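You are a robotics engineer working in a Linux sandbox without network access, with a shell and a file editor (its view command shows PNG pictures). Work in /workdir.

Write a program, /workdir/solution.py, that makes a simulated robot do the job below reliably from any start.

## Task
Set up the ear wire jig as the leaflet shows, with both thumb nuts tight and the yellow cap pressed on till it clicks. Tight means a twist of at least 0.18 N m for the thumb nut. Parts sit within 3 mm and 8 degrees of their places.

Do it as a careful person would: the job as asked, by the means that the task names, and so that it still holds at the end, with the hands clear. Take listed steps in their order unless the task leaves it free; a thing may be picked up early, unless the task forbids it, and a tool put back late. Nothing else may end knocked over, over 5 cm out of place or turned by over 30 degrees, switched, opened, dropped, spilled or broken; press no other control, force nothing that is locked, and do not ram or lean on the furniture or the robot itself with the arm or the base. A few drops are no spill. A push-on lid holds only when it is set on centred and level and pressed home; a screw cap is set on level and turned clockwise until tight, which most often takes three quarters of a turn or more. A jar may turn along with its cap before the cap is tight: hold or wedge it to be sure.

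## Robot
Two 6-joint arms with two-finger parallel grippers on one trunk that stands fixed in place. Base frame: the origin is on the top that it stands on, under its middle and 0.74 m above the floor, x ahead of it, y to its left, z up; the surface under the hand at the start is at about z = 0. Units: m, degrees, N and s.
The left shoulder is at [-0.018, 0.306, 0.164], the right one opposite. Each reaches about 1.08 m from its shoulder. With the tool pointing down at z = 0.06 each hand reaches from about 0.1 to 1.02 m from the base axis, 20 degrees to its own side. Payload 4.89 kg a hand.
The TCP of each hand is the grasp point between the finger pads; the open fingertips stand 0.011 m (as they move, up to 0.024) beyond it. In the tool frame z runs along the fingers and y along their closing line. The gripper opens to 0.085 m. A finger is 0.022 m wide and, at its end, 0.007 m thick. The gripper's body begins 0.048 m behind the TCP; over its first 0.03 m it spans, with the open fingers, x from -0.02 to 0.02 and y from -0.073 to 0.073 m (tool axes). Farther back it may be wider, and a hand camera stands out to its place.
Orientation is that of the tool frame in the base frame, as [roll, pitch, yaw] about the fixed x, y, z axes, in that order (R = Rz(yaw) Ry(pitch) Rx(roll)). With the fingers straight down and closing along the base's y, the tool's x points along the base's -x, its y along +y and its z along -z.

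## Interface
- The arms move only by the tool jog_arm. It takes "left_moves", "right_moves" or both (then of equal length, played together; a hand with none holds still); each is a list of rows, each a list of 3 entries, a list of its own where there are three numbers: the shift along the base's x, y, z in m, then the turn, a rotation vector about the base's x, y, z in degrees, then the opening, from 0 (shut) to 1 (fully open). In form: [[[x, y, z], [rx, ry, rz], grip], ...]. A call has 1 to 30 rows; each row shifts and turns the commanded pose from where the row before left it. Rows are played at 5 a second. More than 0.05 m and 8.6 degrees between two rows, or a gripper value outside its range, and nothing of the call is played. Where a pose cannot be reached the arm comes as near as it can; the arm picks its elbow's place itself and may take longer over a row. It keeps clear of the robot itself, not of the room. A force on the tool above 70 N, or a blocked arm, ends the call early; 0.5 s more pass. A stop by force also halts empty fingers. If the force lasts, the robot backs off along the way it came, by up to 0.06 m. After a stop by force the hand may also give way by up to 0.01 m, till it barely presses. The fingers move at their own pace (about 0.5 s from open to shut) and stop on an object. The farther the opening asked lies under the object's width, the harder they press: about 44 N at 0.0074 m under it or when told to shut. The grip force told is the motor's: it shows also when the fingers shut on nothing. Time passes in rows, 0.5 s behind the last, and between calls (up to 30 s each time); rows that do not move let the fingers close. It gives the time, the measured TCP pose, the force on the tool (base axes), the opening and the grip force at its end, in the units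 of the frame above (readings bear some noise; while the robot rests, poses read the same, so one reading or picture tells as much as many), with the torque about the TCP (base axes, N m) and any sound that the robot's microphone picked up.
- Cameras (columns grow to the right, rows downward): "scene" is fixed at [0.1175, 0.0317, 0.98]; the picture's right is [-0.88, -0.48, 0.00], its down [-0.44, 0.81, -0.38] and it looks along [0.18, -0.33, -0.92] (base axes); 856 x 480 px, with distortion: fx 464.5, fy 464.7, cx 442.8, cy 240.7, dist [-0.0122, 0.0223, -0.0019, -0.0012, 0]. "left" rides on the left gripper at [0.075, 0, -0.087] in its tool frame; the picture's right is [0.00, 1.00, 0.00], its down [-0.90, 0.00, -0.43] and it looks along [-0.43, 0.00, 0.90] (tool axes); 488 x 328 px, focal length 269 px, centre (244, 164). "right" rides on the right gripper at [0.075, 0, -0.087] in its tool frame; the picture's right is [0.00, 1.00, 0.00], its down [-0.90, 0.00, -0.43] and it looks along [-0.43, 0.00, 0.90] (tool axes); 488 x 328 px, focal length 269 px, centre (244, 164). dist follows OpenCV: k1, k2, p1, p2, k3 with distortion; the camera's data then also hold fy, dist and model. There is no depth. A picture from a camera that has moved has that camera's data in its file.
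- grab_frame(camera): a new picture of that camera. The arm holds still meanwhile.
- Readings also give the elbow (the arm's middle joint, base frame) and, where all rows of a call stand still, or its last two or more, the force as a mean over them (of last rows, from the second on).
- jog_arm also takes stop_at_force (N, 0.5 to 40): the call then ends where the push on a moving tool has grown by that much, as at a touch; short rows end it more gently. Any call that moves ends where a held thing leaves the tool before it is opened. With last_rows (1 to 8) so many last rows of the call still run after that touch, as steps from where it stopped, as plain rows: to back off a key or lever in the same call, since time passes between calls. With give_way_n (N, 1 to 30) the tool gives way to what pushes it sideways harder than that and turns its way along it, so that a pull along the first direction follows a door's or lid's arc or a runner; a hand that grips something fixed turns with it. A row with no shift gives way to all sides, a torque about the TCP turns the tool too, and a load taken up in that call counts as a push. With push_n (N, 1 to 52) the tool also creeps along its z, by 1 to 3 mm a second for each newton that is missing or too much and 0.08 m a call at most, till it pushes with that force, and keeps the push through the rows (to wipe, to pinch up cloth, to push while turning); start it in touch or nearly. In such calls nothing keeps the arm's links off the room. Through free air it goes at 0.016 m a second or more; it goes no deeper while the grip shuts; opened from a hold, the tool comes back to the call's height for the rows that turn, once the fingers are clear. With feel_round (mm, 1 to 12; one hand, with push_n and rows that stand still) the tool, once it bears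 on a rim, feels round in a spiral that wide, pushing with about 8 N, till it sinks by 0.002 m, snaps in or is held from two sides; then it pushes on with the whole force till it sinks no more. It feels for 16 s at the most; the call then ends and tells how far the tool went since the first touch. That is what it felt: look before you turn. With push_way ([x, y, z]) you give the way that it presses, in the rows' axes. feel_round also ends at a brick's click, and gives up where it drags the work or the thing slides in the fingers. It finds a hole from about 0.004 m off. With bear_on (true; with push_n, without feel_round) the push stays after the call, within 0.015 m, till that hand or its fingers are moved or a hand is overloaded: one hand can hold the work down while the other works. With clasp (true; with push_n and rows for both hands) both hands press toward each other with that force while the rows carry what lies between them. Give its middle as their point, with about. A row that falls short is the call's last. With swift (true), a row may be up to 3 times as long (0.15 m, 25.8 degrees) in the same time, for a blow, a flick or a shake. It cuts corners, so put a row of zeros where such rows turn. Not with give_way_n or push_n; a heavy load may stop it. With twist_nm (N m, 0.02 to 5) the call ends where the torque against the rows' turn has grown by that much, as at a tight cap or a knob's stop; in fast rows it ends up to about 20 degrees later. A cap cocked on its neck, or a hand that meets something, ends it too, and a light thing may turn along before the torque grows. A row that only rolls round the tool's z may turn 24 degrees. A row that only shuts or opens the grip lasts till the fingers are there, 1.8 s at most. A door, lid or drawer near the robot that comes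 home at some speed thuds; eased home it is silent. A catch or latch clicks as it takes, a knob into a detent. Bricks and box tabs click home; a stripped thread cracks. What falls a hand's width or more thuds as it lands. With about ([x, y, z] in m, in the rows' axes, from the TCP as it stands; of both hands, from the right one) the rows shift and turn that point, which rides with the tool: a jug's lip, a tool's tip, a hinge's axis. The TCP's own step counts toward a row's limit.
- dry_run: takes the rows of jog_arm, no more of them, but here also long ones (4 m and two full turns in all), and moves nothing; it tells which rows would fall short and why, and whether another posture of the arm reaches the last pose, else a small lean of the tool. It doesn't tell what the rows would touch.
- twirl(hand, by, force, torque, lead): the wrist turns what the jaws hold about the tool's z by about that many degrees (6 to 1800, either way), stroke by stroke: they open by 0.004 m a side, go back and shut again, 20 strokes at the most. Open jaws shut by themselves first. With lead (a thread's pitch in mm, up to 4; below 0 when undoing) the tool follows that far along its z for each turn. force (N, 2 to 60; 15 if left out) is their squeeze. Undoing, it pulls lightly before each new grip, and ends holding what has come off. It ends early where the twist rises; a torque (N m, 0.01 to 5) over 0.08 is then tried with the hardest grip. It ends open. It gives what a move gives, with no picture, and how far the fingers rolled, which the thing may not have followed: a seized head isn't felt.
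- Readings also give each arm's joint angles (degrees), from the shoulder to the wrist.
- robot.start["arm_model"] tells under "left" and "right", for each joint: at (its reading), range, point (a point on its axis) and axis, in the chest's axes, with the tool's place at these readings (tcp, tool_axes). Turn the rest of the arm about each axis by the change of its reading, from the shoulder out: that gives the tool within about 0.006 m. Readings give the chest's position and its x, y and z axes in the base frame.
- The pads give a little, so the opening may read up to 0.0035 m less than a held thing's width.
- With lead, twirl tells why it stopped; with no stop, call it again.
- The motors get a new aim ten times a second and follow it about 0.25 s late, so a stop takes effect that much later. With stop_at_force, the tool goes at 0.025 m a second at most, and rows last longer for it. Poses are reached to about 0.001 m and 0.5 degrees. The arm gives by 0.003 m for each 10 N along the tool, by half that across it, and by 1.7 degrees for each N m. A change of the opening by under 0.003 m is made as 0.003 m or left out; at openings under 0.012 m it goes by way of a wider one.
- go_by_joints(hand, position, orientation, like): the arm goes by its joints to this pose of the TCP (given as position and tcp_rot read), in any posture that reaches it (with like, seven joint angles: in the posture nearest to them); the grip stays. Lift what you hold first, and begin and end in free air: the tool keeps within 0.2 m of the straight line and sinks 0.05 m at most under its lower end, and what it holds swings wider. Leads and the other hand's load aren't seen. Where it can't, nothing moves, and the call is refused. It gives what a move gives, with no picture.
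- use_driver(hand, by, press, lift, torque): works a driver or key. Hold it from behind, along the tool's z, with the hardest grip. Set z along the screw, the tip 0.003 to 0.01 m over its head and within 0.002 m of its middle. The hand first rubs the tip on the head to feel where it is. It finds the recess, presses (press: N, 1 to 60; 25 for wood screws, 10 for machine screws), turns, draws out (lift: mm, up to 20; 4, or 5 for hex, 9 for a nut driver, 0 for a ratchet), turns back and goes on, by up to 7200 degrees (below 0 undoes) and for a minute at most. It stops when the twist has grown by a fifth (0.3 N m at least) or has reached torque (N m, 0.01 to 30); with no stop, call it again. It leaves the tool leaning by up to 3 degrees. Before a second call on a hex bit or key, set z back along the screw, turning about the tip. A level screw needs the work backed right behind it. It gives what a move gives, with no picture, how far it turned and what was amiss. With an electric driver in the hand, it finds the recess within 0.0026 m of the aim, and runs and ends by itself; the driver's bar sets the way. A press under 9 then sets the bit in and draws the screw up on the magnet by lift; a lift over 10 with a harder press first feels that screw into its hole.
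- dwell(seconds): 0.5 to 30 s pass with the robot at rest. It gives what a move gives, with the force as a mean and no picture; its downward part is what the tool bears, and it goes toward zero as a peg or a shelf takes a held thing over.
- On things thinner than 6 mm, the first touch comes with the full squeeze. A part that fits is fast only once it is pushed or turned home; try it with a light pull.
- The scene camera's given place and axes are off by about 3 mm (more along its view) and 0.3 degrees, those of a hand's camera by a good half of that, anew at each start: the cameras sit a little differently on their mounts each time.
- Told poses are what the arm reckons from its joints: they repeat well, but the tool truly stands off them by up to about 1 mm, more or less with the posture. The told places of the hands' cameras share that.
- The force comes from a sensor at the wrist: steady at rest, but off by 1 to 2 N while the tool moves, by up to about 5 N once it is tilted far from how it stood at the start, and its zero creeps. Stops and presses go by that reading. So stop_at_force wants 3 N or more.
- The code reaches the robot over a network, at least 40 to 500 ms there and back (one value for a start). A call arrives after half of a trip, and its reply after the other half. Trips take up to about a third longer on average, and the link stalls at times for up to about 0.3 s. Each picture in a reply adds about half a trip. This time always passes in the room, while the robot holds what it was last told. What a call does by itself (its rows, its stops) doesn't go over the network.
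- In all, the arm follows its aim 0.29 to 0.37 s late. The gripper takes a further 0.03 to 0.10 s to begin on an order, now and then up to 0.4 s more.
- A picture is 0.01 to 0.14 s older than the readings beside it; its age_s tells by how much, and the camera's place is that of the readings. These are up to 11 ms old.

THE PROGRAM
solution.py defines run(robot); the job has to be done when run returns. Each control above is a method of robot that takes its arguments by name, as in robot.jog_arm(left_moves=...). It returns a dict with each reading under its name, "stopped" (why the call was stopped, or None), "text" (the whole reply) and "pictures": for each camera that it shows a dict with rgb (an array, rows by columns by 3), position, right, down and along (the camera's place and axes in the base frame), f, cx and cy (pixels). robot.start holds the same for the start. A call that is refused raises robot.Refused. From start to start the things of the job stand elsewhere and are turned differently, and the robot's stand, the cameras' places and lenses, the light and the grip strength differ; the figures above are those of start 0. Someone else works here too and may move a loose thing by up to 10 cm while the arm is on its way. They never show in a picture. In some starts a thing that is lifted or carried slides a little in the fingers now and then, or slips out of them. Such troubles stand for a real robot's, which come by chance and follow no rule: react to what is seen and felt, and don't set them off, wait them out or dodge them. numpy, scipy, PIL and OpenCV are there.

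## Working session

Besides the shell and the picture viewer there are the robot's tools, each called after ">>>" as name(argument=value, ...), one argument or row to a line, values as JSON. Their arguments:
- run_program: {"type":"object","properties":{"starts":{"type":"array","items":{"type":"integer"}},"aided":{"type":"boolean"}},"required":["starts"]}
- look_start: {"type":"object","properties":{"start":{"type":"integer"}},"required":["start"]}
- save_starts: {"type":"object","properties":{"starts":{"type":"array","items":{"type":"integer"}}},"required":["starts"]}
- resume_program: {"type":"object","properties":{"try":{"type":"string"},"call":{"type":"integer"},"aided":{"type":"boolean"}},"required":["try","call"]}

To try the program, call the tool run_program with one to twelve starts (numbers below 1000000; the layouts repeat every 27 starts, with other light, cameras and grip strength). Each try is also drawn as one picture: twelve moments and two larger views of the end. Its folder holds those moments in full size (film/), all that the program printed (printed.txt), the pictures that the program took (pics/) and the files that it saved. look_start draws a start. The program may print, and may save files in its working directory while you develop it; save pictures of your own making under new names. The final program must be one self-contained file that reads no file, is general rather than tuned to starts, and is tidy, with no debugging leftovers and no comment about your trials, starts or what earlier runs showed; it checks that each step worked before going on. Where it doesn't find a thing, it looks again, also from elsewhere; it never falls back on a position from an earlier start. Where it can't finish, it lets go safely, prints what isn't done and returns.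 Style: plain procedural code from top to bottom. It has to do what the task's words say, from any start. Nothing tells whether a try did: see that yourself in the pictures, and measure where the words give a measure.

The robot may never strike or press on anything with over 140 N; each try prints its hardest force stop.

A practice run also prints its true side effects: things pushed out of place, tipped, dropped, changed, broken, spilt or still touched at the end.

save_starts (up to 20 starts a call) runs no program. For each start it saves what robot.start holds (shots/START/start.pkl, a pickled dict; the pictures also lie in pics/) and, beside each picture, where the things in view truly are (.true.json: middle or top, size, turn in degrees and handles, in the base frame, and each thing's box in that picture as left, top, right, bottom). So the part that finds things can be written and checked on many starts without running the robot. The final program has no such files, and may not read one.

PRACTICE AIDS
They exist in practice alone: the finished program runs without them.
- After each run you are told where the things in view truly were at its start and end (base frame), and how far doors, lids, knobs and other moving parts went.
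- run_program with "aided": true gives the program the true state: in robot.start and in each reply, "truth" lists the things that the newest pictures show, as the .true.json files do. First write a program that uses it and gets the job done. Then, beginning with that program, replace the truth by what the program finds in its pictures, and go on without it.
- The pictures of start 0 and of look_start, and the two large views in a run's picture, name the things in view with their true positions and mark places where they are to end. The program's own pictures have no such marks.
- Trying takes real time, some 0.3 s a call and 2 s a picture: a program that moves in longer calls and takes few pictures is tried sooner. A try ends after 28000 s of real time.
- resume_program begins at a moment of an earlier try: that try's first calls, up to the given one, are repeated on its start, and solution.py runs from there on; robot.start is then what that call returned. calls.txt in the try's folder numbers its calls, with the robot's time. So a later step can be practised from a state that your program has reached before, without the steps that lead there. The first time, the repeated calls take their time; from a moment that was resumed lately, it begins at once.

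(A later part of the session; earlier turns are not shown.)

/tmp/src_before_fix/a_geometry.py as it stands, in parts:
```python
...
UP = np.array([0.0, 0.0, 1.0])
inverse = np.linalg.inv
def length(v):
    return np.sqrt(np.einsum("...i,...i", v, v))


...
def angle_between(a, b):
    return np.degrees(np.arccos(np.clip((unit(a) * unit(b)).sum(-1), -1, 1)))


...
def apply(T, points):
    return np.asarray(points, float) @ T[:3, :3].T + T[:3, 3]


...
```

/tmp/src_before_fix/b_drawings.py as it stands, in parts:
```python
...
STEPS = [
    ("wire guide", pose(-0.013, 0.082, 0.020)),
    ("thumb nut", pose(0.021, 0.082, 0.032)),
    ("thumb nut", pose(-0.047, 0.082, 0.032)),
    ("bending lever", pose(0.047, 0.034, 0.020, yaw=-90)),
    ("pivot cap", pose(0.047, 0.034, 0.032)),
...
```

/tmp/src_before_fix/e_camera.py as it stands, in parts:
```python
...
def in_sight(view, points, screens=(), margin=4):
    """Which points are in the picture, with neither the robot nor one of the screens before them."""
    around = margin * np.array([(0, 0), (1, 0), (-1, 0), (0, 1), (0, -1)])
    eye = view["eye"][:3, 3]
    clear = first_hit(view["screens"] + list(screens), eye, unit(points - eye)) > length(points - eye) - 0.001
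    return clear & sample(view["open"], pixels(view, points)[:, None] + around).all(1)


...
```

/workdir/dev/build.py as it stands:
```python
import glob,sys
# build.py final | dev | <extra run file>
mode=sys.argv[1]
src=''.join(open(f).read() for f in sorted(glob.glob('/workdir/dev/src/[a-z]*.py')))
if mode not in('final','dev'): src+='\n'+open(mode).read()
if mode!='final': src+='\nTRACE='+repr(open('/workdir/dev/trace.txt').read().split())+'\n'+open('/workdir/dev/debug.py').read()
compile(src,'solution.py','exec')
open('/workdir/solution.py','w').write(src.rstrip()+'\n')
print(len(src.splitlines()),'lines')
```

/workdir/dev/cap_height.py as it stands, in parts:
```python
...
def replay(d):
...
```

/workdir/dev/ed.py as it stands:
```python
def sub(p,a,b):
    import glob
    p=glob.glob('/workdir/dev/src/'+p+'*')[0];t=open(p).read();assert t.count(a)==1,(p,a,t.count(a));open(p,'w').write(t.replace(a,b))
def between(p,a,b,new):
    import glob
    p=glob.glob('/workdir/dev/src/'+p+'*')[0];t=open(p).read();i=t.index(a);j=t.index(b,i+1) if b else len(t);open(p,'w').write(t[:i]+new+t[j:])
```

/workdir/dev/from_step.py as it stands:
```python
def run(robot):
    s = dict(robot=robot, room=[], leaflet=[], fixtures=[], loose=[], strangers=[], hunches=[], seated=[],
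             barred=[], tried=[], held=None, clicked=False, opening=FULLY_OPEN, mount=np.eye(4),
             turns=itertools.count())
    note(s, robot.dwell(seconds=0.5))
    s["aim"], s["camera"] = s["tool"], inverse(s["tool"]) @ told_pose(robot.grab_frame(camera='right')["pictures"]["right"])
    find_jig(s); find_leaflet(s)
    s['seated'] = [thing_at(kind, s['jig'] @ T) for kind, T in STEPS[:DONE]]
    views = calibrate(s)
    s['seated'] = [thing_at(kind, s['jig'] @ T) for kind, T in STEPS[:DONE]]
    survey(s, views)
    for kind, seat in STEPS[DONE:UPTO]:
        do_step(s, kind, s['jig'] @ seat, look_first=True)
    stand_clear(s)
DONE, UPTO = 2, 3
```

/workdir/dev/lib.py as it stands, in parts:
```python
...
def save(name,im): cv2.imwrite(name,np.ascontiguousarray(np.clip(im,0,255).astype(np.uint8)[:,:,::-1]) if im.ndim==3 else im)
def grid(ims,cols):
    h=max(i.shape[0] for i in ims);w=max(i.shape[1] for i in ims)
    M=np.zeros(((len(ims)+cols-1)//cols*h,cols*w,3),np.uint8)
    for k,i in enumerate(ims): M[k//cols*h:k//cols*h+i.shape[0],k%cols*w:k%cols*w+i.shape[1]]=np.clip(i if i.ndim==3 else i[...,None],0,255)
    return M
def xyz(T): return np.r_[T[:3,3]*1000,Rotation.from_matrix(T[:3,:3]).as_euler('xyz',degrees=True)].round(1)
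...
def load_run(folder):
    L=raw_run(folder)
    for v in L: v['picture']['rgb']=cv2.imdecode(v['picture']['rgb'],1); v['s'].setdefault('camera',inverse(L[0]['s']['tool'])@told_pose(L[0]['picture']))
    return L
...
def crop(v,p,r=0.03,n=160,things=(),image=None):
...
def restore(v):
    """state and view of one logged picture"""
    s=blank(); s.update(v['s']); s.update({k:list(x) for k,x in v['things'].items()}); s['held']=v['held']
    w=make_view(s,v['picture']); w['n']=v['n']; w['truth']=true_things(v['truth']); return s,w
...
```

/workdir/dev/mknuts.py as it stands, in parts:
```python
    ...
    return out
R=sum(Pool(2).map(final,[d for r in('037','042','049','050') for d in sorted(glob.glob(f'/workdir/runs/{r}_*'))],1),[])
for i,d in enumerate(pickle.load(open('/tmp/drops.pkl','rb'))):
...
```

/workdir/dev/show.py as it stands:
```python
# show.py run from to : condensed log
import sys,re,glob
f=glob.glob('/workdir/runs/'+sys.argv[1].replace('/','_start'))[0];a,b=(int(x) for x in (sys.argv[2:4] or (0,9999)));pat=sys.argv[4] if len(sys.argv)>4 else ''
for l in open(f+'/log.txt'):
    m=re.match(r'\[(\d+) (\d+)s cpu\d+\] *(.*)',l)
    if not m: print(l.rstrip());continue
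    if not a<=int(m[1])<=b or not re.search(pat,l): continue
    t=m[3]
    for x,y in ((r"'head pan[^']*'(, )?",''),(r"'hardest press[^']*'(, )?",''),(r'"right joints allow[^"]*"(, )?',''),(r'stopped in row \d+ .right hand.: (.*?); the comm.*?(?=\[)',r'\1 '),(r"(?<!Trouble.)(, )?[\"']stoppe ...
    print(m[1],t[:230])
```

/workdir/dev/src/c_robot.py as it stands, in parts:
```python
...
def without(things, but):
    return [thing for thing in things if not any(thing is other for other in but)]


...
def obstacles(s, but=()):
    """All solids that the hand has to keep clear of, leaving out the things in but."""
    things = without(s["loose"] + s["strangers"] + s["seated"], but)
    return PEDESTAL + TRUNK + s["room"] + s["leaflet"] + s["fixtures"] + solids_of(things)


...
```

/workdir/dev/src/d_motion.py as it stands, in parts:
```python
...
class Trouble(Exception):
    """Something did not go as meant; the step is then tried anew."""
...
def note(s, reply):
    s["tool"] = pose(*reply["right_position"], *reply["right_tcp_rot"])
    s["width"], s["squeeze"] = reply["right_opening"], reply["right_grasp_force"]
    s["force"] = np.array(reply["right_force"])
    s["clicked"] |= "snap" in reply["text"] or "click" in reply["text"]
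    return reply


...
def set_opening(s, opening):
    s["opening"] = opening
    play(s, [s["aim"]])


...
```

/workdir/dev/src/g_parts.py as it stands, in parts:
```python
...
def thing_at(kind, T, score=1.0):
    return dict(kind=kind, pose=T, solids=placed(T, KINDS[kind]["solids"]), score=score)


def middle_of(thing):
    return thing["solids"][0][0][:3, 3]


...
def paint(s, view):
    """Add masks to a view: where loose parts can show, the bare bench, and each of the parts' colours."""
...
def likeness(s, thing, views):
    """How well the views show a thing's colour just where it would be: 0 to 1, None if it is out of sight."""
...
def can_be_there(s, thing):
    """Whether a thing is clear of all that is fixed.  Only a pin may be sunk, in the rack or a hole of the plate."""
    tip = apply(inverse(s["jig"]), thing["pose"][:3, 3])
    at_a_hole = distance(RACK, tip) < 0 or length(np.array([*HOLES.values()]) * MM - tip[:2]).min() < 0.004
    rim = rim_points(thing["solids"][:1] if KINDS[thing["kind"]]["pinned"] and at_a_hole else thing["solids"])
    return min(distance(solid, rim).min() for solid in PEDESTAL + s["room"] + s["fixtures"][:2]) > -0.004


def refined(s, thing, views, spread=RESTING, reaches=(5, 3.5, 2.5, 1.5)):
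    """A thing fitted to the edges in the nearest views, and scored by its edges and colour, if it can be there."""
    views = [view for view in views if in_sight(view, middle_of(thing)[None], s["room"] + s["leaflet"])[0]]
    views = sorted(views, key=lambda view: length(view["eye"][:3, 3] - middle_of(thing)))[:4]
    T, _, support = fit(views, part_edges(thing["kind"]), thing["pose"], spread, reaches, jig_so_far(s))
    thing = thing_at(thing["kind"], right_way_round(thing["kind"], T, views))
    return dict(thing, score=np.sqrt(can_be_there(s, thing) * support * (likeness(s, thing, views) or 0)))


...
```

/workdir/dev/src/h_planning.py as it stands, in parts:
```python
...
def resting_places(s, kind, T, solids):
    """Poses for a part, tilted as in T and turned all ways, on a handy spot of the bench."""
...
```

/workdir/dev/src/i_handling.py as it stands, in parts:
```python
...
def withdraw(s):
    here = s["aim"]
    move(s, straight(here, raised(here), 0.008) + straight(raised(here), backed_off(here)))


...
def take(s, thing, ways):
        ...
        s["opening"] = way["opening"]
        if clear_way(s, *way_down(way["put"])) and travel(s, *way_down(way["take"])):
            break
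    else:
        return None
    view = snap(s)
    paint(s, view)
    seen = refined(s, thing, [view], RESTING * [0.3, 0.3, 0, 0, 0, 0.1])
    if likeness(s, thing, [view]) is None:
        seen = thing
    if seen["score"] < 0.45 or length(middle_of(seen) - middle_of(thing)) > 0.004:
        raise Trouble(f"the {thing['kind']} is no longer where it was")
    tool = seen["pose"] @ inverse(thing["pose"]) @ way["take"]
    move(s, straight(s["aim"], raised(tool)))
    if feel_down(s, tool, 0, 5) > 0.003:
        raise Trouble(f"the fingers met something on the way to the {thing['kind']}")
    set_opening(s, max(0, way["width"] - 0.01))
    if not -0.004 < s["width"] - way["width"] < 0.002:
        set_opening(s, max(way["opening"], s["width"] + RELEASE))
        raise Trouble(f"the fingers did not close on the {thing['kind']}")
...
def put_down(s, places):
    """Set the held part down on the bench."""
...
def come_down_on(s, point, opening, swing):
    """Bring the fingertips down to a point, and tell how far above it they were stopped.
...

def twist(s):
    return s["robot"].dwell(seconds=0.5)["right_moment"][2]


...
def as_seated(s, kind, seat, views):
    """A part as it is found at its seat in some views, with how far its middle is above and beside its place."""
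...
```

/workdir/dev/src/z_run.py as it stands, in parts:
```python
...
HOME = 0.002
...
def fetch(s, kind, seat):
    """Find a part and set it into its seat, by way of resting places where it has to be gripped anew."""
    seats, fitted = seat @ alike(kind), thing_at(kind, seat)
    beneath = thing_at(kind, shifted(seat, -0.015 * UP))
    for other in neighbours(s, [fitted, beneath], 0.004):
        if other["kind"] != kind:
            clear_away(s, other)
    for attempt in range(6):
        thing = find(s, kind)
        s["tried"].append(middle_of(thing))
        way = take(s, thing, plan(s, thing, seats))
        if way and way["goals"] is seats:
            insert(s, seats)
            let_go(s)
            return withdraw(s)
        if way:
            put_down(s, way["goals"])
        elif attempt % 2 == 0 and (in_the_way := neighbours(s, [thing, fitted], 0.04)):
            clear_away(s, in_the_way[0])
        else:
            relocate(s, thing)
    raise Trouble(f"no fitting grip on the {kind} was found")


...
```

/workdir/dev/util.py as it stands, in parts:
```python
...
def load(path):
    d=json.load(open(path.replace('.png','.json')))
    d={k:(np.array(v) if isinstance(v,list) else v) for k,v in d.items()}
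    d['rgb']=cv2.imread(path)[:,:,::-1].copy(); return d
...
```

View /tmp/a.png

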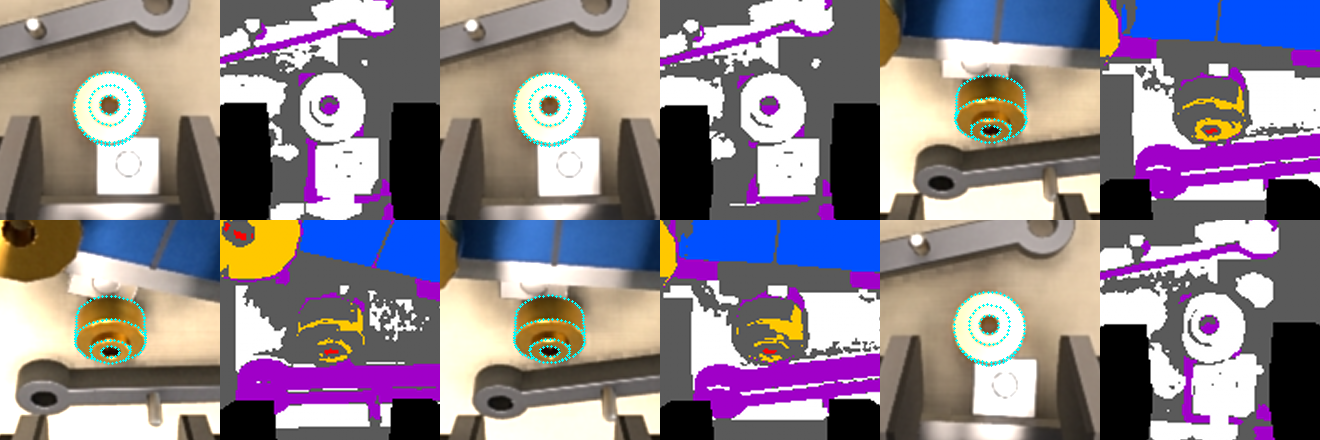

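```bash
cd /workdir && python - <<'E'
exec(open('dev/ed.py').read())
sub('g_','''    return dict(thing, score=np.sqrt(can_be_there(s, thing) * support * (likeness(s, thing, views) or 0)))''',
'''    score = np.sqrt(can_be_there(s, thing) * support * (likeness(s, thing, views) or 0))
    return dict(thing, score=score, support=support)''')
sub('i_','''    if likeness(s, thing, [view]) is None:
        seen = thing
    if seen["score"] < 0.45 or length(middle_of(seen) - middle_of(thing)) > 0.004:
''','''    if likeness(s, thing, [view]) is None:
        seen = thing
    elif (seen["score"] < 0.45 and seen["support"] < 0.65) or length(middle_of(seen) - middle_of(thing)) > 0.004:
''')
sub('i_','''def twist(s):''','''def unscrew(s, nut):
    """Take a thumb nut off the stud on which it stands, and put it down."""
    if come_down_on(s, middle_of(nut) - 0.002 * UP, 0.034, 45) > 0.002:
        raise Trouble("the fingers do not get round the thumb nut")
    held = dict(kind=nut["kind"], pose=inverse(s["tool"]) @ nut["pose"], width=0.0255)
    note(s, s["robot"].twirl(hand="right", by=-800, force=30, lead=-1))
    s["aim"] = s["tool"]
    if s["width"] > held["width"] + 0.002:
        raise Trouble("the thumb nut did not come off its stud")
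    s["held"], s["loose"] = held, without(s["loose"], [nut])
    set_opening(s, held["width"] - 0.01)
    withdraw(s)
    put_down(s, resting_places(s, nut["kind"], nut["pose"], obstacles(s)))


def twist(s):''')
sub('z_','''        s["tried"].append(middle_of(thing))
''','''        if kind == "thumb nut" and thing["pose"][2, 2] < -0.9 and length((thing["pose"] - seat)[:2, 3]) < HOME:
            unscrew(s, thing)
            continue
        s["tried"].append(middle_of(thing))
''')
E
python dev/build.py dev/from_step.py
```

```text
1991 lines
```

>>> resume_program(
  try="050_start252",
  call=254,
  aided=true,
)

```text
start 252: the program ran to its end; ended at 1198 s after 278 calls; force stops 0; side effects: none; picture: runs/054_start252/film.png
truly, at the start (base frame, m): large former middle [0.418, -0.577, 0.017], turned -77.0 degrees; small former middle [0.354, -0.938, 0.017], turned -173.0 degrees; stop peg middle [0.14, -0.71, 0.017], turned 156.0 degrees; stop peg middle [0.21, -0.865, 0.017], turned -25.0 degrees; wire guide middle [0.143, -0.621, 0.006], turned -5.0 degrees; bending lever middle [0.258, -0.419, 0.013], turned -165.0 degrees; thumb nut middle [0.263, -0.263, 0.008], turned -144.0 degrees; thumb nut middle [0.449, -0.471, 0.008], turned -47.0 degrees; pivot cap middle [0.193, -0.307, 0.008], turned 74.0 degrees; ladybird spot middle [0.491, -0.04, 0.007], turned 90.0 degrees; ladybird spot middle [0.491, -0.092, 0.007], turned 90.0 degrees; ladybird collar middle [0.427, -0.07, 0.006], turned -90.0 degrees; ladybird eye middle [0.491, -0.144, 0.007], turned 90.0 degrees; ladybird head middle [0.427, -0.175, 0.006], turned -90.0 degrees; leaflet middle [0.63, 0.13, 0.133], turned -90.0 degrees; ladybird eye middle [0.491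, -0.194, 0.007], turned 90.0 degrees
truly, at the end (base frame, m): large former middle [0.418, -0.577, 0.017], turned -77.0 degrees; small former middle [0.354, -0.938, 0.017], turned -173.0 degrees; stop peg middle [0.14, -0.71, 0.017], turned 156.0 degrees; stop peg middle [0.478, -0.703, 0.017], turned 168.0 degrees; stop peg middle [0.21, -0.865, 0.017], turned -25.0 degrees; wire guide middle [0.317, -0.498, 0.026], turned 90.0 degrees; bending lever middle [0.258, -0.419, 0.013], turned -165.0 degrees; nylon roller middle [0.229, -0.554, 0.007], turned -179.0 degrees; thumb nut middle [0.351, -0.498, 0.039], turned -166.0 degrees; thumb nut middle [0.283, -0.498, 0.039], turned -169.0 degrees; pivot cap middle [0.193, -0.307, 0.008], turned 74.0 degrees; right wing case middle [0.312, -0.163, 0.006], turned -90.0 degrees; ladybird head middle [0.427, -0.175, 0.006], turned -90.0 degrees; ladybird leg middle [0.444, 0.408, 0.005], turned 0.0 degrees; ladybird leg middle [0.334, 0.408, 0.005], turned 0.0 degrees; left wing case middle [0.312, -0.067, 0.006], turned -90.0 degrees
Trying the thumb nut again: stopped in row 12 (right hand): the held thing left the tool; the commanded pose is now the measured one.
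A thumb nut is tightened to 0.40 N m.
```

```bash
cd /workdir && python dev/show.py 054/252 0 900 '\] +(find|put_down|insert|shove|clear_away|!! |twirl 0 .*-800)' | cut -c1-230; grep -m1 -o "twirl 0 .*-800.*" runs/054_start252/log.txt | cut -c150-600
```

```text
126 find [thumb nut]  -> {thumb nut [283.2 -497.4 53.2 179.6 -.2 -12.6] score: .7702 support: .8533}
130 twirl 0 {hand: right by: -800 force: 30 lead: -1} [.2829 -.4974 .0704] [-180 -.1 -83.8] F [-1.3 .6 .2] w .0242 35.9 it has come off its thread and is still held [fingers rolled: -251 strokes: 3 stopped: it has come off its thr
139 put_down [arr(12 4 4)]  -> None
145 find [thumb nut]  -> {thumb nut [441 -309.9 14.9 -180 -0 12.6] score: .782 support: .84}
156 !! put_down Trouble(stopped in row 12 (right hand): the held thing left the tool)
212 find [thumb nut]  -> {thumb nut [542.8 -259.4 -.2 -0 -0 -0] score: .8609 support: .8905}
230 insert [arr(24 4 4)]  -> None
01] w 0.0242 35.9 it has come off its thread and is still held ['head pan, tilt: [-44.7, 60.1]', 'fingers rolled: -251.0', 'strokes: 3', 'stopped: it has come off its thread and is still held']
```

```bash
cd /workdir; python dev/show.py 054/252 150 157 | cut -c1-210; python dev/show.py 052/252 622 627 | cut -c1-210; python - <<'E'
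exec(open('dev/lib.py').read())
ims=[]
L=load_run('runs/052_start252')
for v in L:
    if 606<v['n']<626:
        s,w=restore(v); t=[t for t in s['loose'] if t['kind']=='thumb nut']
        ims.append(crop(w,np.array([.441,-.308,.012]),.03,200,t)); print(v['n'],[(t['centre'],t['tilt'],t['yaw']) for t in w['truth'] if t['name']=='thumb nut' and t['centre'][0]>.4])
save('/tmp/a.png',grid(ims,6))
E
```

```text
150 j 2  [.4398 -.325 .0533] [179.4 -60 88.3] F [-.4 1.7 2.1] w .0351 0 
151 j 9 {saf: 5} [.4403 -.3252 .0228] [-179.9 -59.7 87.6] F [.2 1.4 2.2] w .0351 0 
151 feel_down [[440.4 -325.2 23.2 180 -60 87.6] 0 5]  -> -.0004
152 j 1  [.4403 -.3252 .0229] [-179.9 -59.7 87.6] F [-.2 1.6 2.3] w .0257 32.7 
152 way_out [{thumb nut [441.1 -309.9 14.9 -180 -0 12.6] score: .0444 support: .8321} [440.4 -325.2 23.2 180 -60 87.6] .0255]  -> [0 0 0]
153 j 7 {saf: 30} [.4401 -.3251 .0524] [-179.9 -59.7 87.6] F [-.2 2 .9] w .0257 33.1 
154 j 2  [.4387 -.3464 .0651] [-179.3 -59.9 87.1] F [-1.1 2.2 2] w .0257 32.9 
154 take [{thumb nut [441 -309.9 14.9 -180 -0 12.6] score: .782 support: .84} list16]  -> {cost: 10.6728 take: [440.4 -325.2 23.2 180 -60 87.6] put: [441.4 -324.3 27.9 -180 30 -90] grip: [-15.3 0 -8.4 0 60 0] w
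156 j 30  [.4289 -.3047 .0923] [121.5 -16.7 174] F [-.1 1.1 1.7] w .0152 0 the held thing left the tool [
156 !! put_down Trouble(stopped in row 12 (right hand): the held thing left the tool)
157 dwell 0 {seconds: 2} [.4289 -.3048 .0922] [121.5 -16.8 174] F [.4 .9 1.8] w .0152 0 
622 j 2  [.441 -.2939 .0607] [-180 20 89.7] F [-1.9 -1 .2] w .0351 0 
623 j 9 {saf: 5} [.4414 -.2941 .0301] [179.9 20 89.7] F [-.7 .3 .4] w .0351 .1 
623 feel_down [[441.5 -294.2 30.5 -180 20 89.6] 0 5]  -> -.0004
624 j 1  [.4414 -.294 .0302] [179.9 20 89.7] F [-1.1 0 .8] w .0242 28.3 
624 way_out [{thumb nut [441.4 -315.3 12.2 -179.8 -90 89.5] score: .9037} [441.5 -294.2 30.5 -180 20 89.6] .0255]  -> [0 0 0]
625 j 7 {saf: 30} [.4412 -.294 .0598] [-180 20 89.7] F [-1.2 -.7 -1] w .0242 27.7 
626 j 2  [.4407 -.2855 .0833] [179.9 20 89.7] F [-1.7 -.6 -.3] w .0152 0 the held thing left the tool [
626 !! take Trouble(stopped in row 2 (right hand): the held thing left the tool)
627 dwell 0 {seconds: 2} [.4408 -.2854 .0833] [179.9 20 89.7] F [-1.2 -.6 -.5] w .0152 0 
608 [([0.441, -0.308, 0.012], 90, 0.0)]
611 [([0.441, -0.308, 0.012], 90, 0.0)]
614 [([0.441, -0.308, 0.012], 90, 0.0)]
617 [([0.441, -0.308, 0.012], 90, 0.0)]
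621 [([0.441, -0.308, 0.012], 90, 0.0)]
```

View /tmp/a.png

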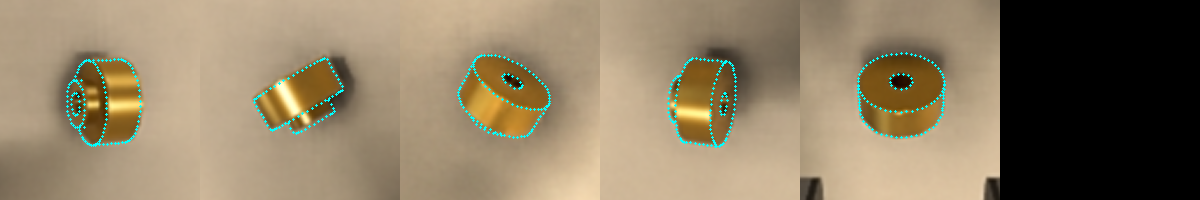

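```bash
cd /workdir && cat dev/src/h_planning.py
```

```text
# ---------------------------------------------------------------- choosing a grip

RELEASE = 0.006
SHOVE = 0.04


def raised(T):
    return shifted(T, 0.03 * UP)


def backed_off(T):
    """Where the hand waits before it goes by way of raised(T) to a pose, and where it returns to."""
    return shifted(raised(T), -0.025 * T[..., :3, 2])


def way_down(T):
    """The pose to travel to before going down to T, and the poses beyond it."""
    return backed_off(T), [raised(T), shifted(T, 0.012 * UP), T]


def alike(kind):
    """The turns that leave a part as it was."""
    return np.array([pose(yaw=yaw) for yaw in range(0, 360, KINDS[kind]["repeat"])])


@functools.cache
def grips(kind):
    """Ways to hold a part: costs, lower for surer ones, tool poses in the part's frame, widths and openings."""
    found = []
    for x, z, roll, yaw, width, height, dislike in KINDS[kind]["holds"]:
        middle = pose(x * MM, 0, z * MM, roll=roll, yaw=yaw)
        line = apply(middle, np.linspace(-UP, UP, 40) * height / 2 * MM)
        tip = fingertip(width * MM)
        for flip, upend, tilt, past, over in itertools.product(
                (0,) if KINDS[kind]["round"] else (0, 180), (0, 180), range(-80, 91, 10),
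                (4.5, 8, 11, 15, 19), (-1.5, 1.8, 3, 5.5)):
            # The fingertip reaches so far past the hold's middle, and stays so far over its lower edge.
            T = pose(pitch=tilt) @ DOWN
            end = (past - 11 * abs(T[0, 0])) * (1 if tilt < 0 else -1), 0, over + 11 * abs(T[2, 0]) - height / 2
            T = middle @ pose(pitch=upend, yaw=flip) @ shifted(T, np.array(end) * MM - tip * T[:3, 2])
            across, _, along = apply(inverse(T), line).T
            on_pad = (np.abs(across) < 0.011) & (along < tip)
            if height * on_pad.mean() > 5.5:
                cost = 24 / (height * on_pad.mean()) + 80 * abs(across[on_pad].mean()) + dislike
                found += [(cost + extra, T, width * MM, (width + slack) * MM) for slack, extra in ((10, 0), (5, 1.2))]
    if KINDS[kind]["round"]:
        # A part that lies close along something else can still be taken by its two ends.
        tall = rim_points(KINDS[kind]["solids"])[:, 2].max()
        for side, past in itertools.product((-6, 0, 6), (2, 4, 8)):
            T = pose(z=tall / 2, roll=90, yaw=-90) @ shifted(DOWN, [side * MM, 0, fingertip(tall) - past * MM])
            found.append((6 + abs(side) / 10 - past / 5, T, tall, tall + 0.006))
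    return [np.array(column) for column in zip(*found)]


def leaning(T):
    """A cost for tool poses that do not point straight down."""
    lean = angle_between(T[..., :3, 2], -UP)
    return np.where(lean < 72, lean / 25, np.inf)


def cramped(s, T, opening, solids, most=np.inf):
    """For tool poses, a cost for leaning and for want of room on the way down to them; inf if it is above most."""
    lean = leaning(T)
    cost = lean.copy()
    for passing in (T, backed_off(T), shifted(T, 0.012 * UP), raised(T)):
        rows = cost < most
        hand, arm = clearance(s, passing[rows], opening, solids, enough=0.006)
        tight = np.maximum(0, 1.3 - hand / 0.004) ** 2 + np.maximum(0, 1.2 - arm / 0.007) ** 2
        cost[rows] = np.where((hand > 0.0012) & (arm > -0.003), np.maximum(cost[rows], lean[rows] + tight), np.inf)
    return np.where(cost < most, cost, np.inf)


def ways_to_take(s, thing, goals, solids, spare=2):
    """Ways to take a thing so that it can be set down in one of the goals: the best, and some that cost more."""
    costs, in_part, widths, openings = grips(thing["kind"])
    takes = thing["pose"] @ alike(thing["kind"]) @ in_part[:, None]
    puts = goals @ in_part[:, None]
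    untaken = costs + leaning(puts).min(1)
    at_least = untaken + leaning(takes).min(1)
    ways, limit = [], 100
    for batch in np.array_split(np.argsort(at_least), len(costs) // 30):
        for opening in np.unique(openings[batch[at_least[batch] < limit]]):
            some = batch[(openings[batch] == opening) & np.isfinite(at_least[batch])]
            take = cramped(s, takes[some], opening, solids, (limit - untaken[some])[:, None]) + costs[some, None]
            put = cramped(s, puts[some], widths[some[0]] + RELEASE, solids, limit - take.min(1, keepdims=True))
            swing = (joints_for(takes[some])[:, :, None] - joints_for(puts[some])[:, None]) * JOINT_WEIGHTS
            total = take[:, :, None] + put[:, None] + length(swing) / 2
            limit = min(limit, total.min() + spare)
            ways += [dict(cost=total[i, j].min(), take=takes[some[i], j], put=puts[some[i], total[i, j].argmin()],
                          grip=in_part[some[i]], width=widths[some[i]], opening=opening, goals=goals)
                     for i, j in np.argwhere(total.min(2) <= limit)]
    ways.sort(key=lambda way: way["cost"])
    varied, counts = [], Counter()
    for way in ways:
        attitude = tuple(np.round(way["take"][:3, :3], 2).flat)
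        counts[attitude] += 1
        varied += [way] * (counts[attitude] < 3)
    return varied[:50]


def least_cost(ways):
    return ways[0]["cost"] if ways else np.inf


def handiness(spots, solids):
    """A score for spots on the bench: with room round them and above them, and not too near the arm's base."""
    low, high = (np.min([distance(solid, spots + up * UP) for solid in solids], axis=0) for up in (0, 0.25))
    return np.minimum(low, 0.09) + 0.2 * np.minimum(high, 0.22) + 0.3 * np.minimum(length(spots - SHOULDER), 0.45)


def resting_places(s, kind, T, solids):
    """Poses for a part, tilted as in T and turned all ways, on a handy spot of the bench."""
    spots = apply(s["jig"], np.mgrid[-0.22:0.15:0.01, -0.3:0.275:0.01, 0:1].reshape(3, -1).T)
    spot = spots[handiness(spots, without(solids, s["room"][:1])).argmax()]
    rim = part_balls(kind, T)[:, :3]
    T = shifted(T, -np.r_[rim[:, :2].mean(0), rim[:, 2].min()])
    return np.array([pose(*spot, yaw=yaw) @ T for yaw in range(0, 360, 30)])


def plan(s, thing, seats):
    """Ways to take a thing to its seat, or else to a resting place from which that is easier."""
    kind, solids = thing["kind"], obstacles(s, [thing])
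    ways, goals = ways_to_take(s, thing, seats, solids), seats
    for pitch, bother in ((0, 1.5), (90, 2.5 if KINDS[kind]["round"] else 8)):
        if least_cost(ways) < 7:
            break
        if pitch and kind == "bending lever":
            # A lever that lies on its side is set down aslant, and tips onto its foot.
            aslant = np.vstack([resting_places(s, kind, pose(roll=roll), solids) for roll in (-45, 45)])
            return ways or ways_to_take(s, thing, shifted(aslant, 0.003 * UP), solids)
        places = resting_places(s, kind, pose(pitch=pitch), solids)
        distinct = places[:1] if KINDS[kind]["round"] and not pitch else places
        onward = np.resize([least_cost(ways_to_take(s, thing_at(kind, T), goals, solids, 0)) for T in distinct], 12)
        for limit in onward.min() + np.array([0.3, 1.5])[:len(distinct)]:
            handy = places[onward < limit]
            handy = np.vstack([handy, handy @ pose(yaw=180)]) if pitch else handy
            if len(handy) and limit + bother < least_cost(ways):
                detours = ways_to_take(s, thing, handy, solids)
                ways += [dict(way, cost=max(way["cost"], limit) + bother) for way in detours]
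                ways.sort(key=lambda way: way["cost"])
        goals = np.vstack([goals, places[np.isfinite(onward)]])
    return ways


def passes(thing, first, last, solids):
    """Whether a thing can go from one shift of its place to another without running into the solids."""
    points = np.vstack([rim_points(thing["solids"]), middle_of(thing)])
    gaps = gap_to_solids(points + np.linspace(first, last, 9)[:, None], np.zeros(len(points)), solids)
    return gaps.min() >= min(gaps[0] - 0.001, 0.002)


def higher_than(level, solids):
    return [solid for solid in solids if rim_points([solid])[:, 2].max() > level + 0.002]


def way_out(s, thing, tool, width):
    """The least sideways shift that brings a gripped thing out from under the fitted parts, if there is one."""
    solids, fitted = obstacles(s, [thing]), grown(solids_of(s["seated"]), 0.003)
    around = higher_than(rim_points(thing["solids"])[:, 2].min(), solids)
    for far, yaw in itertools.product(np.arange(0, 0.05, 0.005), range(0, 360, 15)):
        shift = far * pose(yaw=yaw)[:3, 0]
        if passes(thing, shift, shift + 0.035 * UP, fitted) and passes(thing, 0, shift, around):
            passing = np.array([shifted(tool, share * shift) for share in (0.5, 1)])
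            if not far or np.isfinite(cramped(s, passing, width, solids)).all():
                return shift
    return np.zeros(3)


def ways_to_shove(s, thing):
    """Ways to push a thing along, the most useful first: poses of the shut hand behind it, and the hand's shift."""
    solids, rim = obstacles(s, [thing]), rim_points(thing["solids"])
    middle = rim.mean(0)
    level = level_under(s, middle)
    around = higher_than(level, solids)
    headings = np.array([pose(yaw=yaw) for yaw in range(0, 360, 15)])
    for heading in headings[np.argsort(-handiness(middle + SHOVE * headings[:, :3, 0], around))]:
        ahead = heading[:3, 0]
        if not passes(thing, 0, SHOVE * ahead, around):
            continue
        rear = 0.2 - first_hit(grown(thing["solids"], 0.002), middle - 0.2 * ahead, ahead[None])[0]
        poses = np.array([heading @ pose(roll=roll, pitch=pitch) @ pose(yaw=yaw) @ DOWN for roll, pitch, yaw in
                          itertools.product(range(-45, 46, 15), range(-45, 46, 15), range(0, 360, 90))])
        poses = shifted(poses, middle * [1, 1, 0] - fingertip(0) * poses[:, :3, 2])
        poses = shifted(poses, np.outer(level - carried(poses, hand_balls(0))[..., 2].min(1), UP))
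        for height, back in itertools.product((0.0025, rim[:, 2].max() - level - 0.008), (0.012, 0.022)):
            starts, shift = shifted(poses, height * UP - (rear + back) * ahead), (back + SHOVE - 0.009) * ahead
            for share in (0.5, 1):
                starts = starts[np.isfinite(cramped(s, shifted(starts, share * shift), 0, solids))]
            yield starts, shift


def stand_over(s, poses, opening, solids):
    """Go to above the handiest of some tool poses that the arm can get to; tell which, or None."""
    cost = cramped(s, poses, opening, solids)
    cost += length((joints_for(poses) - joints_for(s["aim"])) * JOINT_WEIGHTS) / 2
    for i in np.argsort(cost)[:12]:
        if np.isfinite(cost[i]) and travel(s, *way_down(poses[i])):
            return poses[i]
    return None
```

```bash
cd /workdir && cat dev/cap_height.py; python - <<'E'
L=[l.split() for l in open('/workdir/runs/050_start249/calls.txt')]
s=''
for j in range(225,len(L)):
    k=L[j][-1]; d=float(L[j][1])-float(L[j-1][1])
    if int(L[j][0])%20==0: s+='\n%s: '%L[j][0]
    s+={'grab_frame':'P','dry_run':'.','dwell':'w','twirl':'T'}.get(k,'%d'%round(d))+' '
print(s)
E
```

```text
# cap_height.py FOLDER : the cap's measured height over its seat in each close picture of an unaided try
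exec(open('dev/lib.py').read())
def replay(d):
    k=int(d.split('start')[1])
    P=sorted(glob.glob(d+'/pics/*_right.png'),key=lambda p:int(os.path.basename(p).split('_')[0]))
    s=blank(); s['camera']=inverse(pose(0.4508,-0.5362,0.3034,180,0.1,180))@told_pose(picture('start0/pics/000_right.png'))
    views=[]
    for p in P:
        q=picture(p); s['tool']=told_pose(q)@inverse(s['camera']); s['width']=0.085
        v=make_view(s,q); o=v['open']
        for w in (0,0.02,0.04,0.06): s['width']=w; o=o&make_view(s,q)['open'] if len(views)>8 else o
        v['open']=o; v['n']=int(os.path.basename(p).split('_')[0]); views.append(v)
    mount,T=best_mount(views[3:8],pose(*(np.array([.3303,-.28,0])+off(k))))
    s['mount']=mount; set_jig(s,T)
    for v in views: v['eye']=v['told']@mount
    return s,views
if __name__=='__main__':
    d=sys.argv[1]; s,views=replay(d)
    seat=[s['jig']@T for kind,T in STEPS if kind=='pivot cap'][0]
    s['seated']=[thing_at(kind,s['jig']@T) for kind,T in STEPS[:4]]
    for v in views[3:12]: paint(s,v)
    ims=[]
    for v in views[int(sys.argv[2]):]:
        p=seat[:3,3]+[0,0,.005]; e=v['eye'][:3,3]-p; c=pixels(v,p)
        lean=angle_between(e,UP)
        if length(e)>float(os.environ.get("FAR",.22)) or lean<float(os.environ.get("LEAN",28)) or not(30<c[0]<458 and 30<c[1]<298) or e@v['eye'][:3,2]>0 or not v['open'][int(c[1]),int(c[0])]: continue
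        paint(s,v); t=as_seated(s,'pivot cap',seat,[v])
        if t['score']<.5: continue
        print(v['n'],round(length(e),3),round(lean),'h %.2f aside %.2f score %.2f'%(t['height']*1e3,t['aside']*1e3,t['score']))
        im=crop(v,p,0.025,200); cv2.putText(im,'%d %.1f'%(v['n'],t['height']*1e3),(3,16),0,.55,(0,255,255),2); ims.append(im)
    save('/tmp/a.png',grid(ims[:35],7))
. . 4 P 1 2 1 2 1 . 6 P 2 P 
240: 1 P 1 2 1 2 . 3 P . 5 P . 2 P . 4 P . . 
260: 7 3 P 1 3 1 2 1 . 3 P 2 P 2 P 1 2 1 2 . 
280: 2 P . 4 P . 2 4 1 1 1 1 1 2 . 3 P . 4 P 
300: . 3 P . 5 P . . 3 P 1 3 1 2 1 . 4 P 2 P 
320: 2 P 1 2 1 2 . 3 P . 4 P . 3 P . 5 P . . 
340: 2 P 1 2 1 2 1 . 3 P 2 P 2 P 1 2 2 2 . 3 
360: P . 3 P . 5 P . 4 P . . 4 P 1 2 1 2 1 . 
380: 3 P 2 P 2 P 1 2 1 2 . 4 P . 3 P . 2 P . 
400: 5 P . . 3 P 1 3 1 2 1 . 3 P 2 P 2 P 1 2 
420: 1 2 . 4 P . 3 P . 3 P . 6 P . . 4 P 1 2 
440: 1 2 1 . 4 P 2 P 2 P 1 2 1 2 . 4 P . 2 P 
460: . 2 P . 4 P . . 7 3 P 1 3 1 2 1 . 2 P 2 
480: P 2 P 1 2 1 2 . 3 P . 4 P . 3 P . 4 P . 
500: 2 P . 3 P . 4 P . 3 P . 3 P . 2 P . 2 P 
520: . 3 P . 2 P . 3 P . 2 P . 2 P w . 5 P . 
540: 3 P . 3 P . 3 P . . 4 P 1 2 1 3 1 . 2 P 
560: 2 P 1 P 1 2 1 2 . 3 P . 4 P . 2 4 1 1 1 
580: 1 2 w . 5 
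```

```bash
cd /workdir; python - <<'E'
src=open('dev/cap_height.py').read(); exec(src[:src.index("if __name__")])
s,views=replay('runs/050_start249')
for v in views[3:12]: paint(s,v)
L=[l.split() for l in open('runs/050_start249/calls.txt')]
G=[int(l[0]) for l in L if l[-1]=='grab_frame']; print(len(G),len(views))
views=views[-len(G):]
for v,n in zip(views,G): v['n']=n
seats=[thing_at(kind,s['jig']@T) for kind,T in STEPS]
s['seated']=seats[:3]+seats[4:]; seat=seats[3]['pose']
V=[v for v in views if 494<v['n']<513 or 536<v['n']<550 or v['n']>568]
ims=[]
for v in V: paint(s,v)
for i in range(0,len(V)-1,2):
    t=as_seated(s,'bending lever',seat,V[i:i+2])
    print([v['n'] for v in V[i:i+2]],xyz(inverse(seat)@t['pose']),'score %.2f sup %.2f h %.1f aside %.1f'%(t['score'],t['support'],t['height']*1e3,t['aside']*1e3))
    for v in V[i:i+2]: ims.append(crop(v,apply(seat,[.08,0,.01]),.11,330,[t]))
save('/tmp/a.png',grid(ims,4)); pickle.dump((s,V,seat),open('/tmp/s249.pkl','wb'))
E
```

```text
133 134
[495, 498] [-0.  0.  0.  0.  0. -0.] score 0.00 sup 0.00 h 0.0 aside 0.0
[501, 504] [-0.1 -0.5  0.8  0.1  0.6  0.3] score 0.76 sup 0.74 h 0.0 aside 0.0
[507, 510] [-0.  -0.1  0.3  0.3  0.4  0.2] score 0.70 sup 0.70 h -0.3 aside 0.1
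[538, 541] [-0.3 -0.   1.3 -0.3  0.8 -0. ] score 0.73 sup 0.62 h 0.2 aside 0.2
[544, 547] [ 0.  -0.3  1.2  2.6  1.4  0.8] score 0.79 sup 0.68 h -0.7 aside 0.5
[570, 573] [0.5 0.4 0.2 2.5 1.  0.6] score 0.75 sup 0.68 h -1.1 aside 1.0
```

View /tmp/a.png

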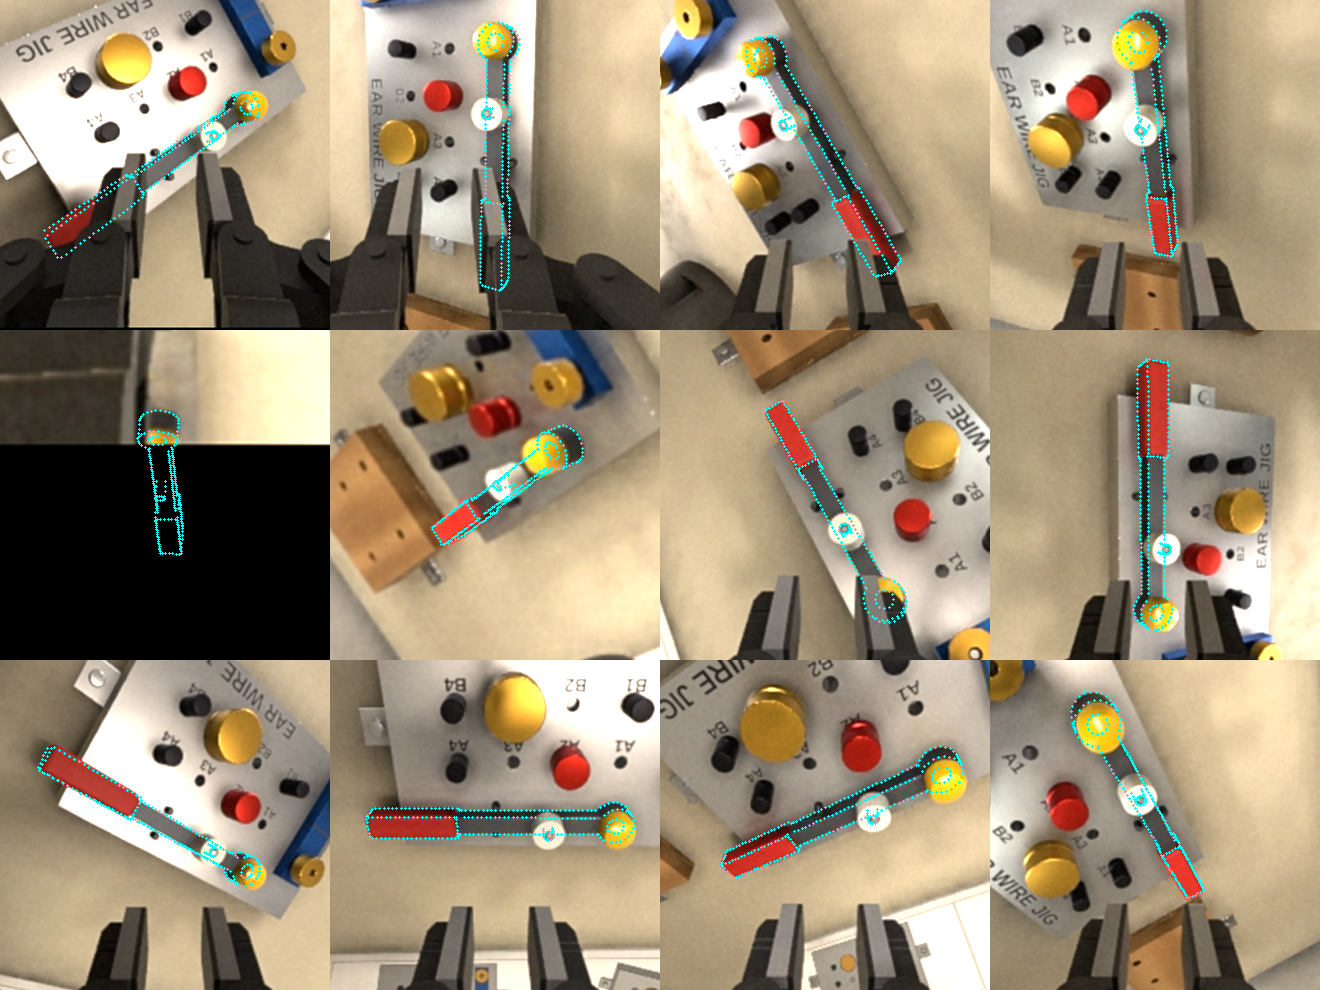

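```bash
cd /workdir && cat > dev/t_seated.py <<'E'
src=open('dev/cap_height.py').read(); exec(src[:src.index("if __name__")])
from multiprocessing import Pool
def one(d):
    f='/tmp/rep_'+os.path.basename(d)+'.pkl'
    if os.path.exists(f): s,views=pickle.load(open(f,'rb'))
    else:
        s,views=replay(d)
        for v in views[3:12]: paint(s,v)
        views=[v for v in views[-50:] if v['eye'][2,3]>.165]
        pickle.dump((s,views),open(f,'wb'))
    seats=[thing_at(kind,s['jig']@T) for kind,T in STEPS]; out=[]; rng=np.random.default_rng(0)
    s['seated']=seats
    for v in views: paint(s,v)
    for i in WHICH:
        t=seats[i]; s['seated']=without(seats,[t]); m=middle_of(t)
        V=[v for v in views if in_sight(v,m[None],margin=25)[0] and length(v['eye'][:3,3]-m)<.3 and 22<angle_between(v['eye'][:3,3]-m,UP)<56]
        for n in (2,2,2,4,4):
            for _ in range(20):
                if len(V)<n: break
                W=[V[j] for j in rng.choice(len(V),n,replace=False)]
                if angle_between(W[0]['eye'][:3,3]-m,W[1]['eye'][:3,3]-m)>30:
                    r=as_seated(s,t['kind'],t['pose'],W); out.append((i,n,r['score'],r['height']*1e3,r['aside']*1e3,angle_between(r['pose'][:3,2],UP),length((r['pose']-t['pose'])[:2,3])*1e3)); break
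    return out
WHICH=[0,1,3,4,5,7,8]
D=[d for r in('049','050') for d in sorted(glob.glob(f'runs/{r}_*')) if not d.endswith('252')]
R=np.array(sum(Pool(2).map(one,D,1),[])); np.save('/tmp/seated.npy',R)
for i in WHICH:
    for n in(2,4):
        m=R[(R[:,0]==i)&(R[:,1]==n)]
        if i<6: print(STEPS[i][0],n,len(m),'score',np.percentile(m[:,2],[0,5,50]).round(2),'h',np.percentile(m[:,3],[0,50,95,100]).round(1),'aside',np.percentile(m[:,4],[95,100]).round(1),'tilt',np.percentile(m[:,5],[95,100]).round(1),'foot',np.percentile(m[:,6],[95,100]).round(1))
E
sed -i 's/WHICH=\[0,1,3,4,5,7,8\]/WHICH=[0,1,3,4,5]/' dev/t_seated.py; time python dev/t_seated.py
```

```text
wire guide 2 66 score [0.4  0.73 0.83] h [-0.8 -0.2  0.8 14.1] aside [0.8 1. ] tilt [  1.8 177.4] foot [0.7 0.9]
wire guide 4 34 score [0.68 0.73 0.84] h [-0.9 -0.1  0.3  1. ] aside [0.7 0.8] tilt [1.6 3.1] foot [0.7 0.8]
thumb nut 2 63 score [0.73 0.76 0.81] h [-0.8 -0.4  0.   0.1] aside [0.4 0.5] tilt [1.  1.4] foot [0.4 0.5]
thumb nut 4 36 score [0.75 0.76 0.81] h [-0.6 -0.4 -0.1 -0.1] aside [0.3 0.3] tilt [0.7 0.8] foot [0.3 0.4]
bending lever 2 69 score [0.58 0.64 0.7 ] h [-2.4  0.   1.2  1.5] aside [0.9 1.5] tilt [4. 5.] foot [1.  1.4]
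bending lever 4 46 score [0.59 0.62 0.7 ] h [-1.1  0.1  0.4  0.5] aside [1.1 1.3] tilt [3.4 4.2] foot [1.1 1.4]
pivot cap 2 66 score [0.73 0.74 0.8 ] h [-1.6 -1.1 -0.7 -0.6] aside [0.4 0.5] tilt [1.1 1.2] foot [0.4 0.5]
pivot cap 4 38 score [0.75 0.76 0.8 ] h [-1.4 -1.1 -0.8 -0.8] aside [0.4 0.4] tilt [1.2 1.3] foot [0.4 0.4]
nylon roller 2 66 score [0.43 0.54 0.88] h [-0.5 -0.1  0.2  1.6] aside [1.1 1.2] tilt [0.9 1.4] foot [1.  1.2]
nylon roller 4 42 score [0.64 0.72 0.87] h [-0.4 -0.1  0.1  0.2] aside [1.1 1.2] tilt [0.7 1.1] foot [1.1 1.1]
real	2m2.536s
user	3m31.354s
sys	0m5.147s
```

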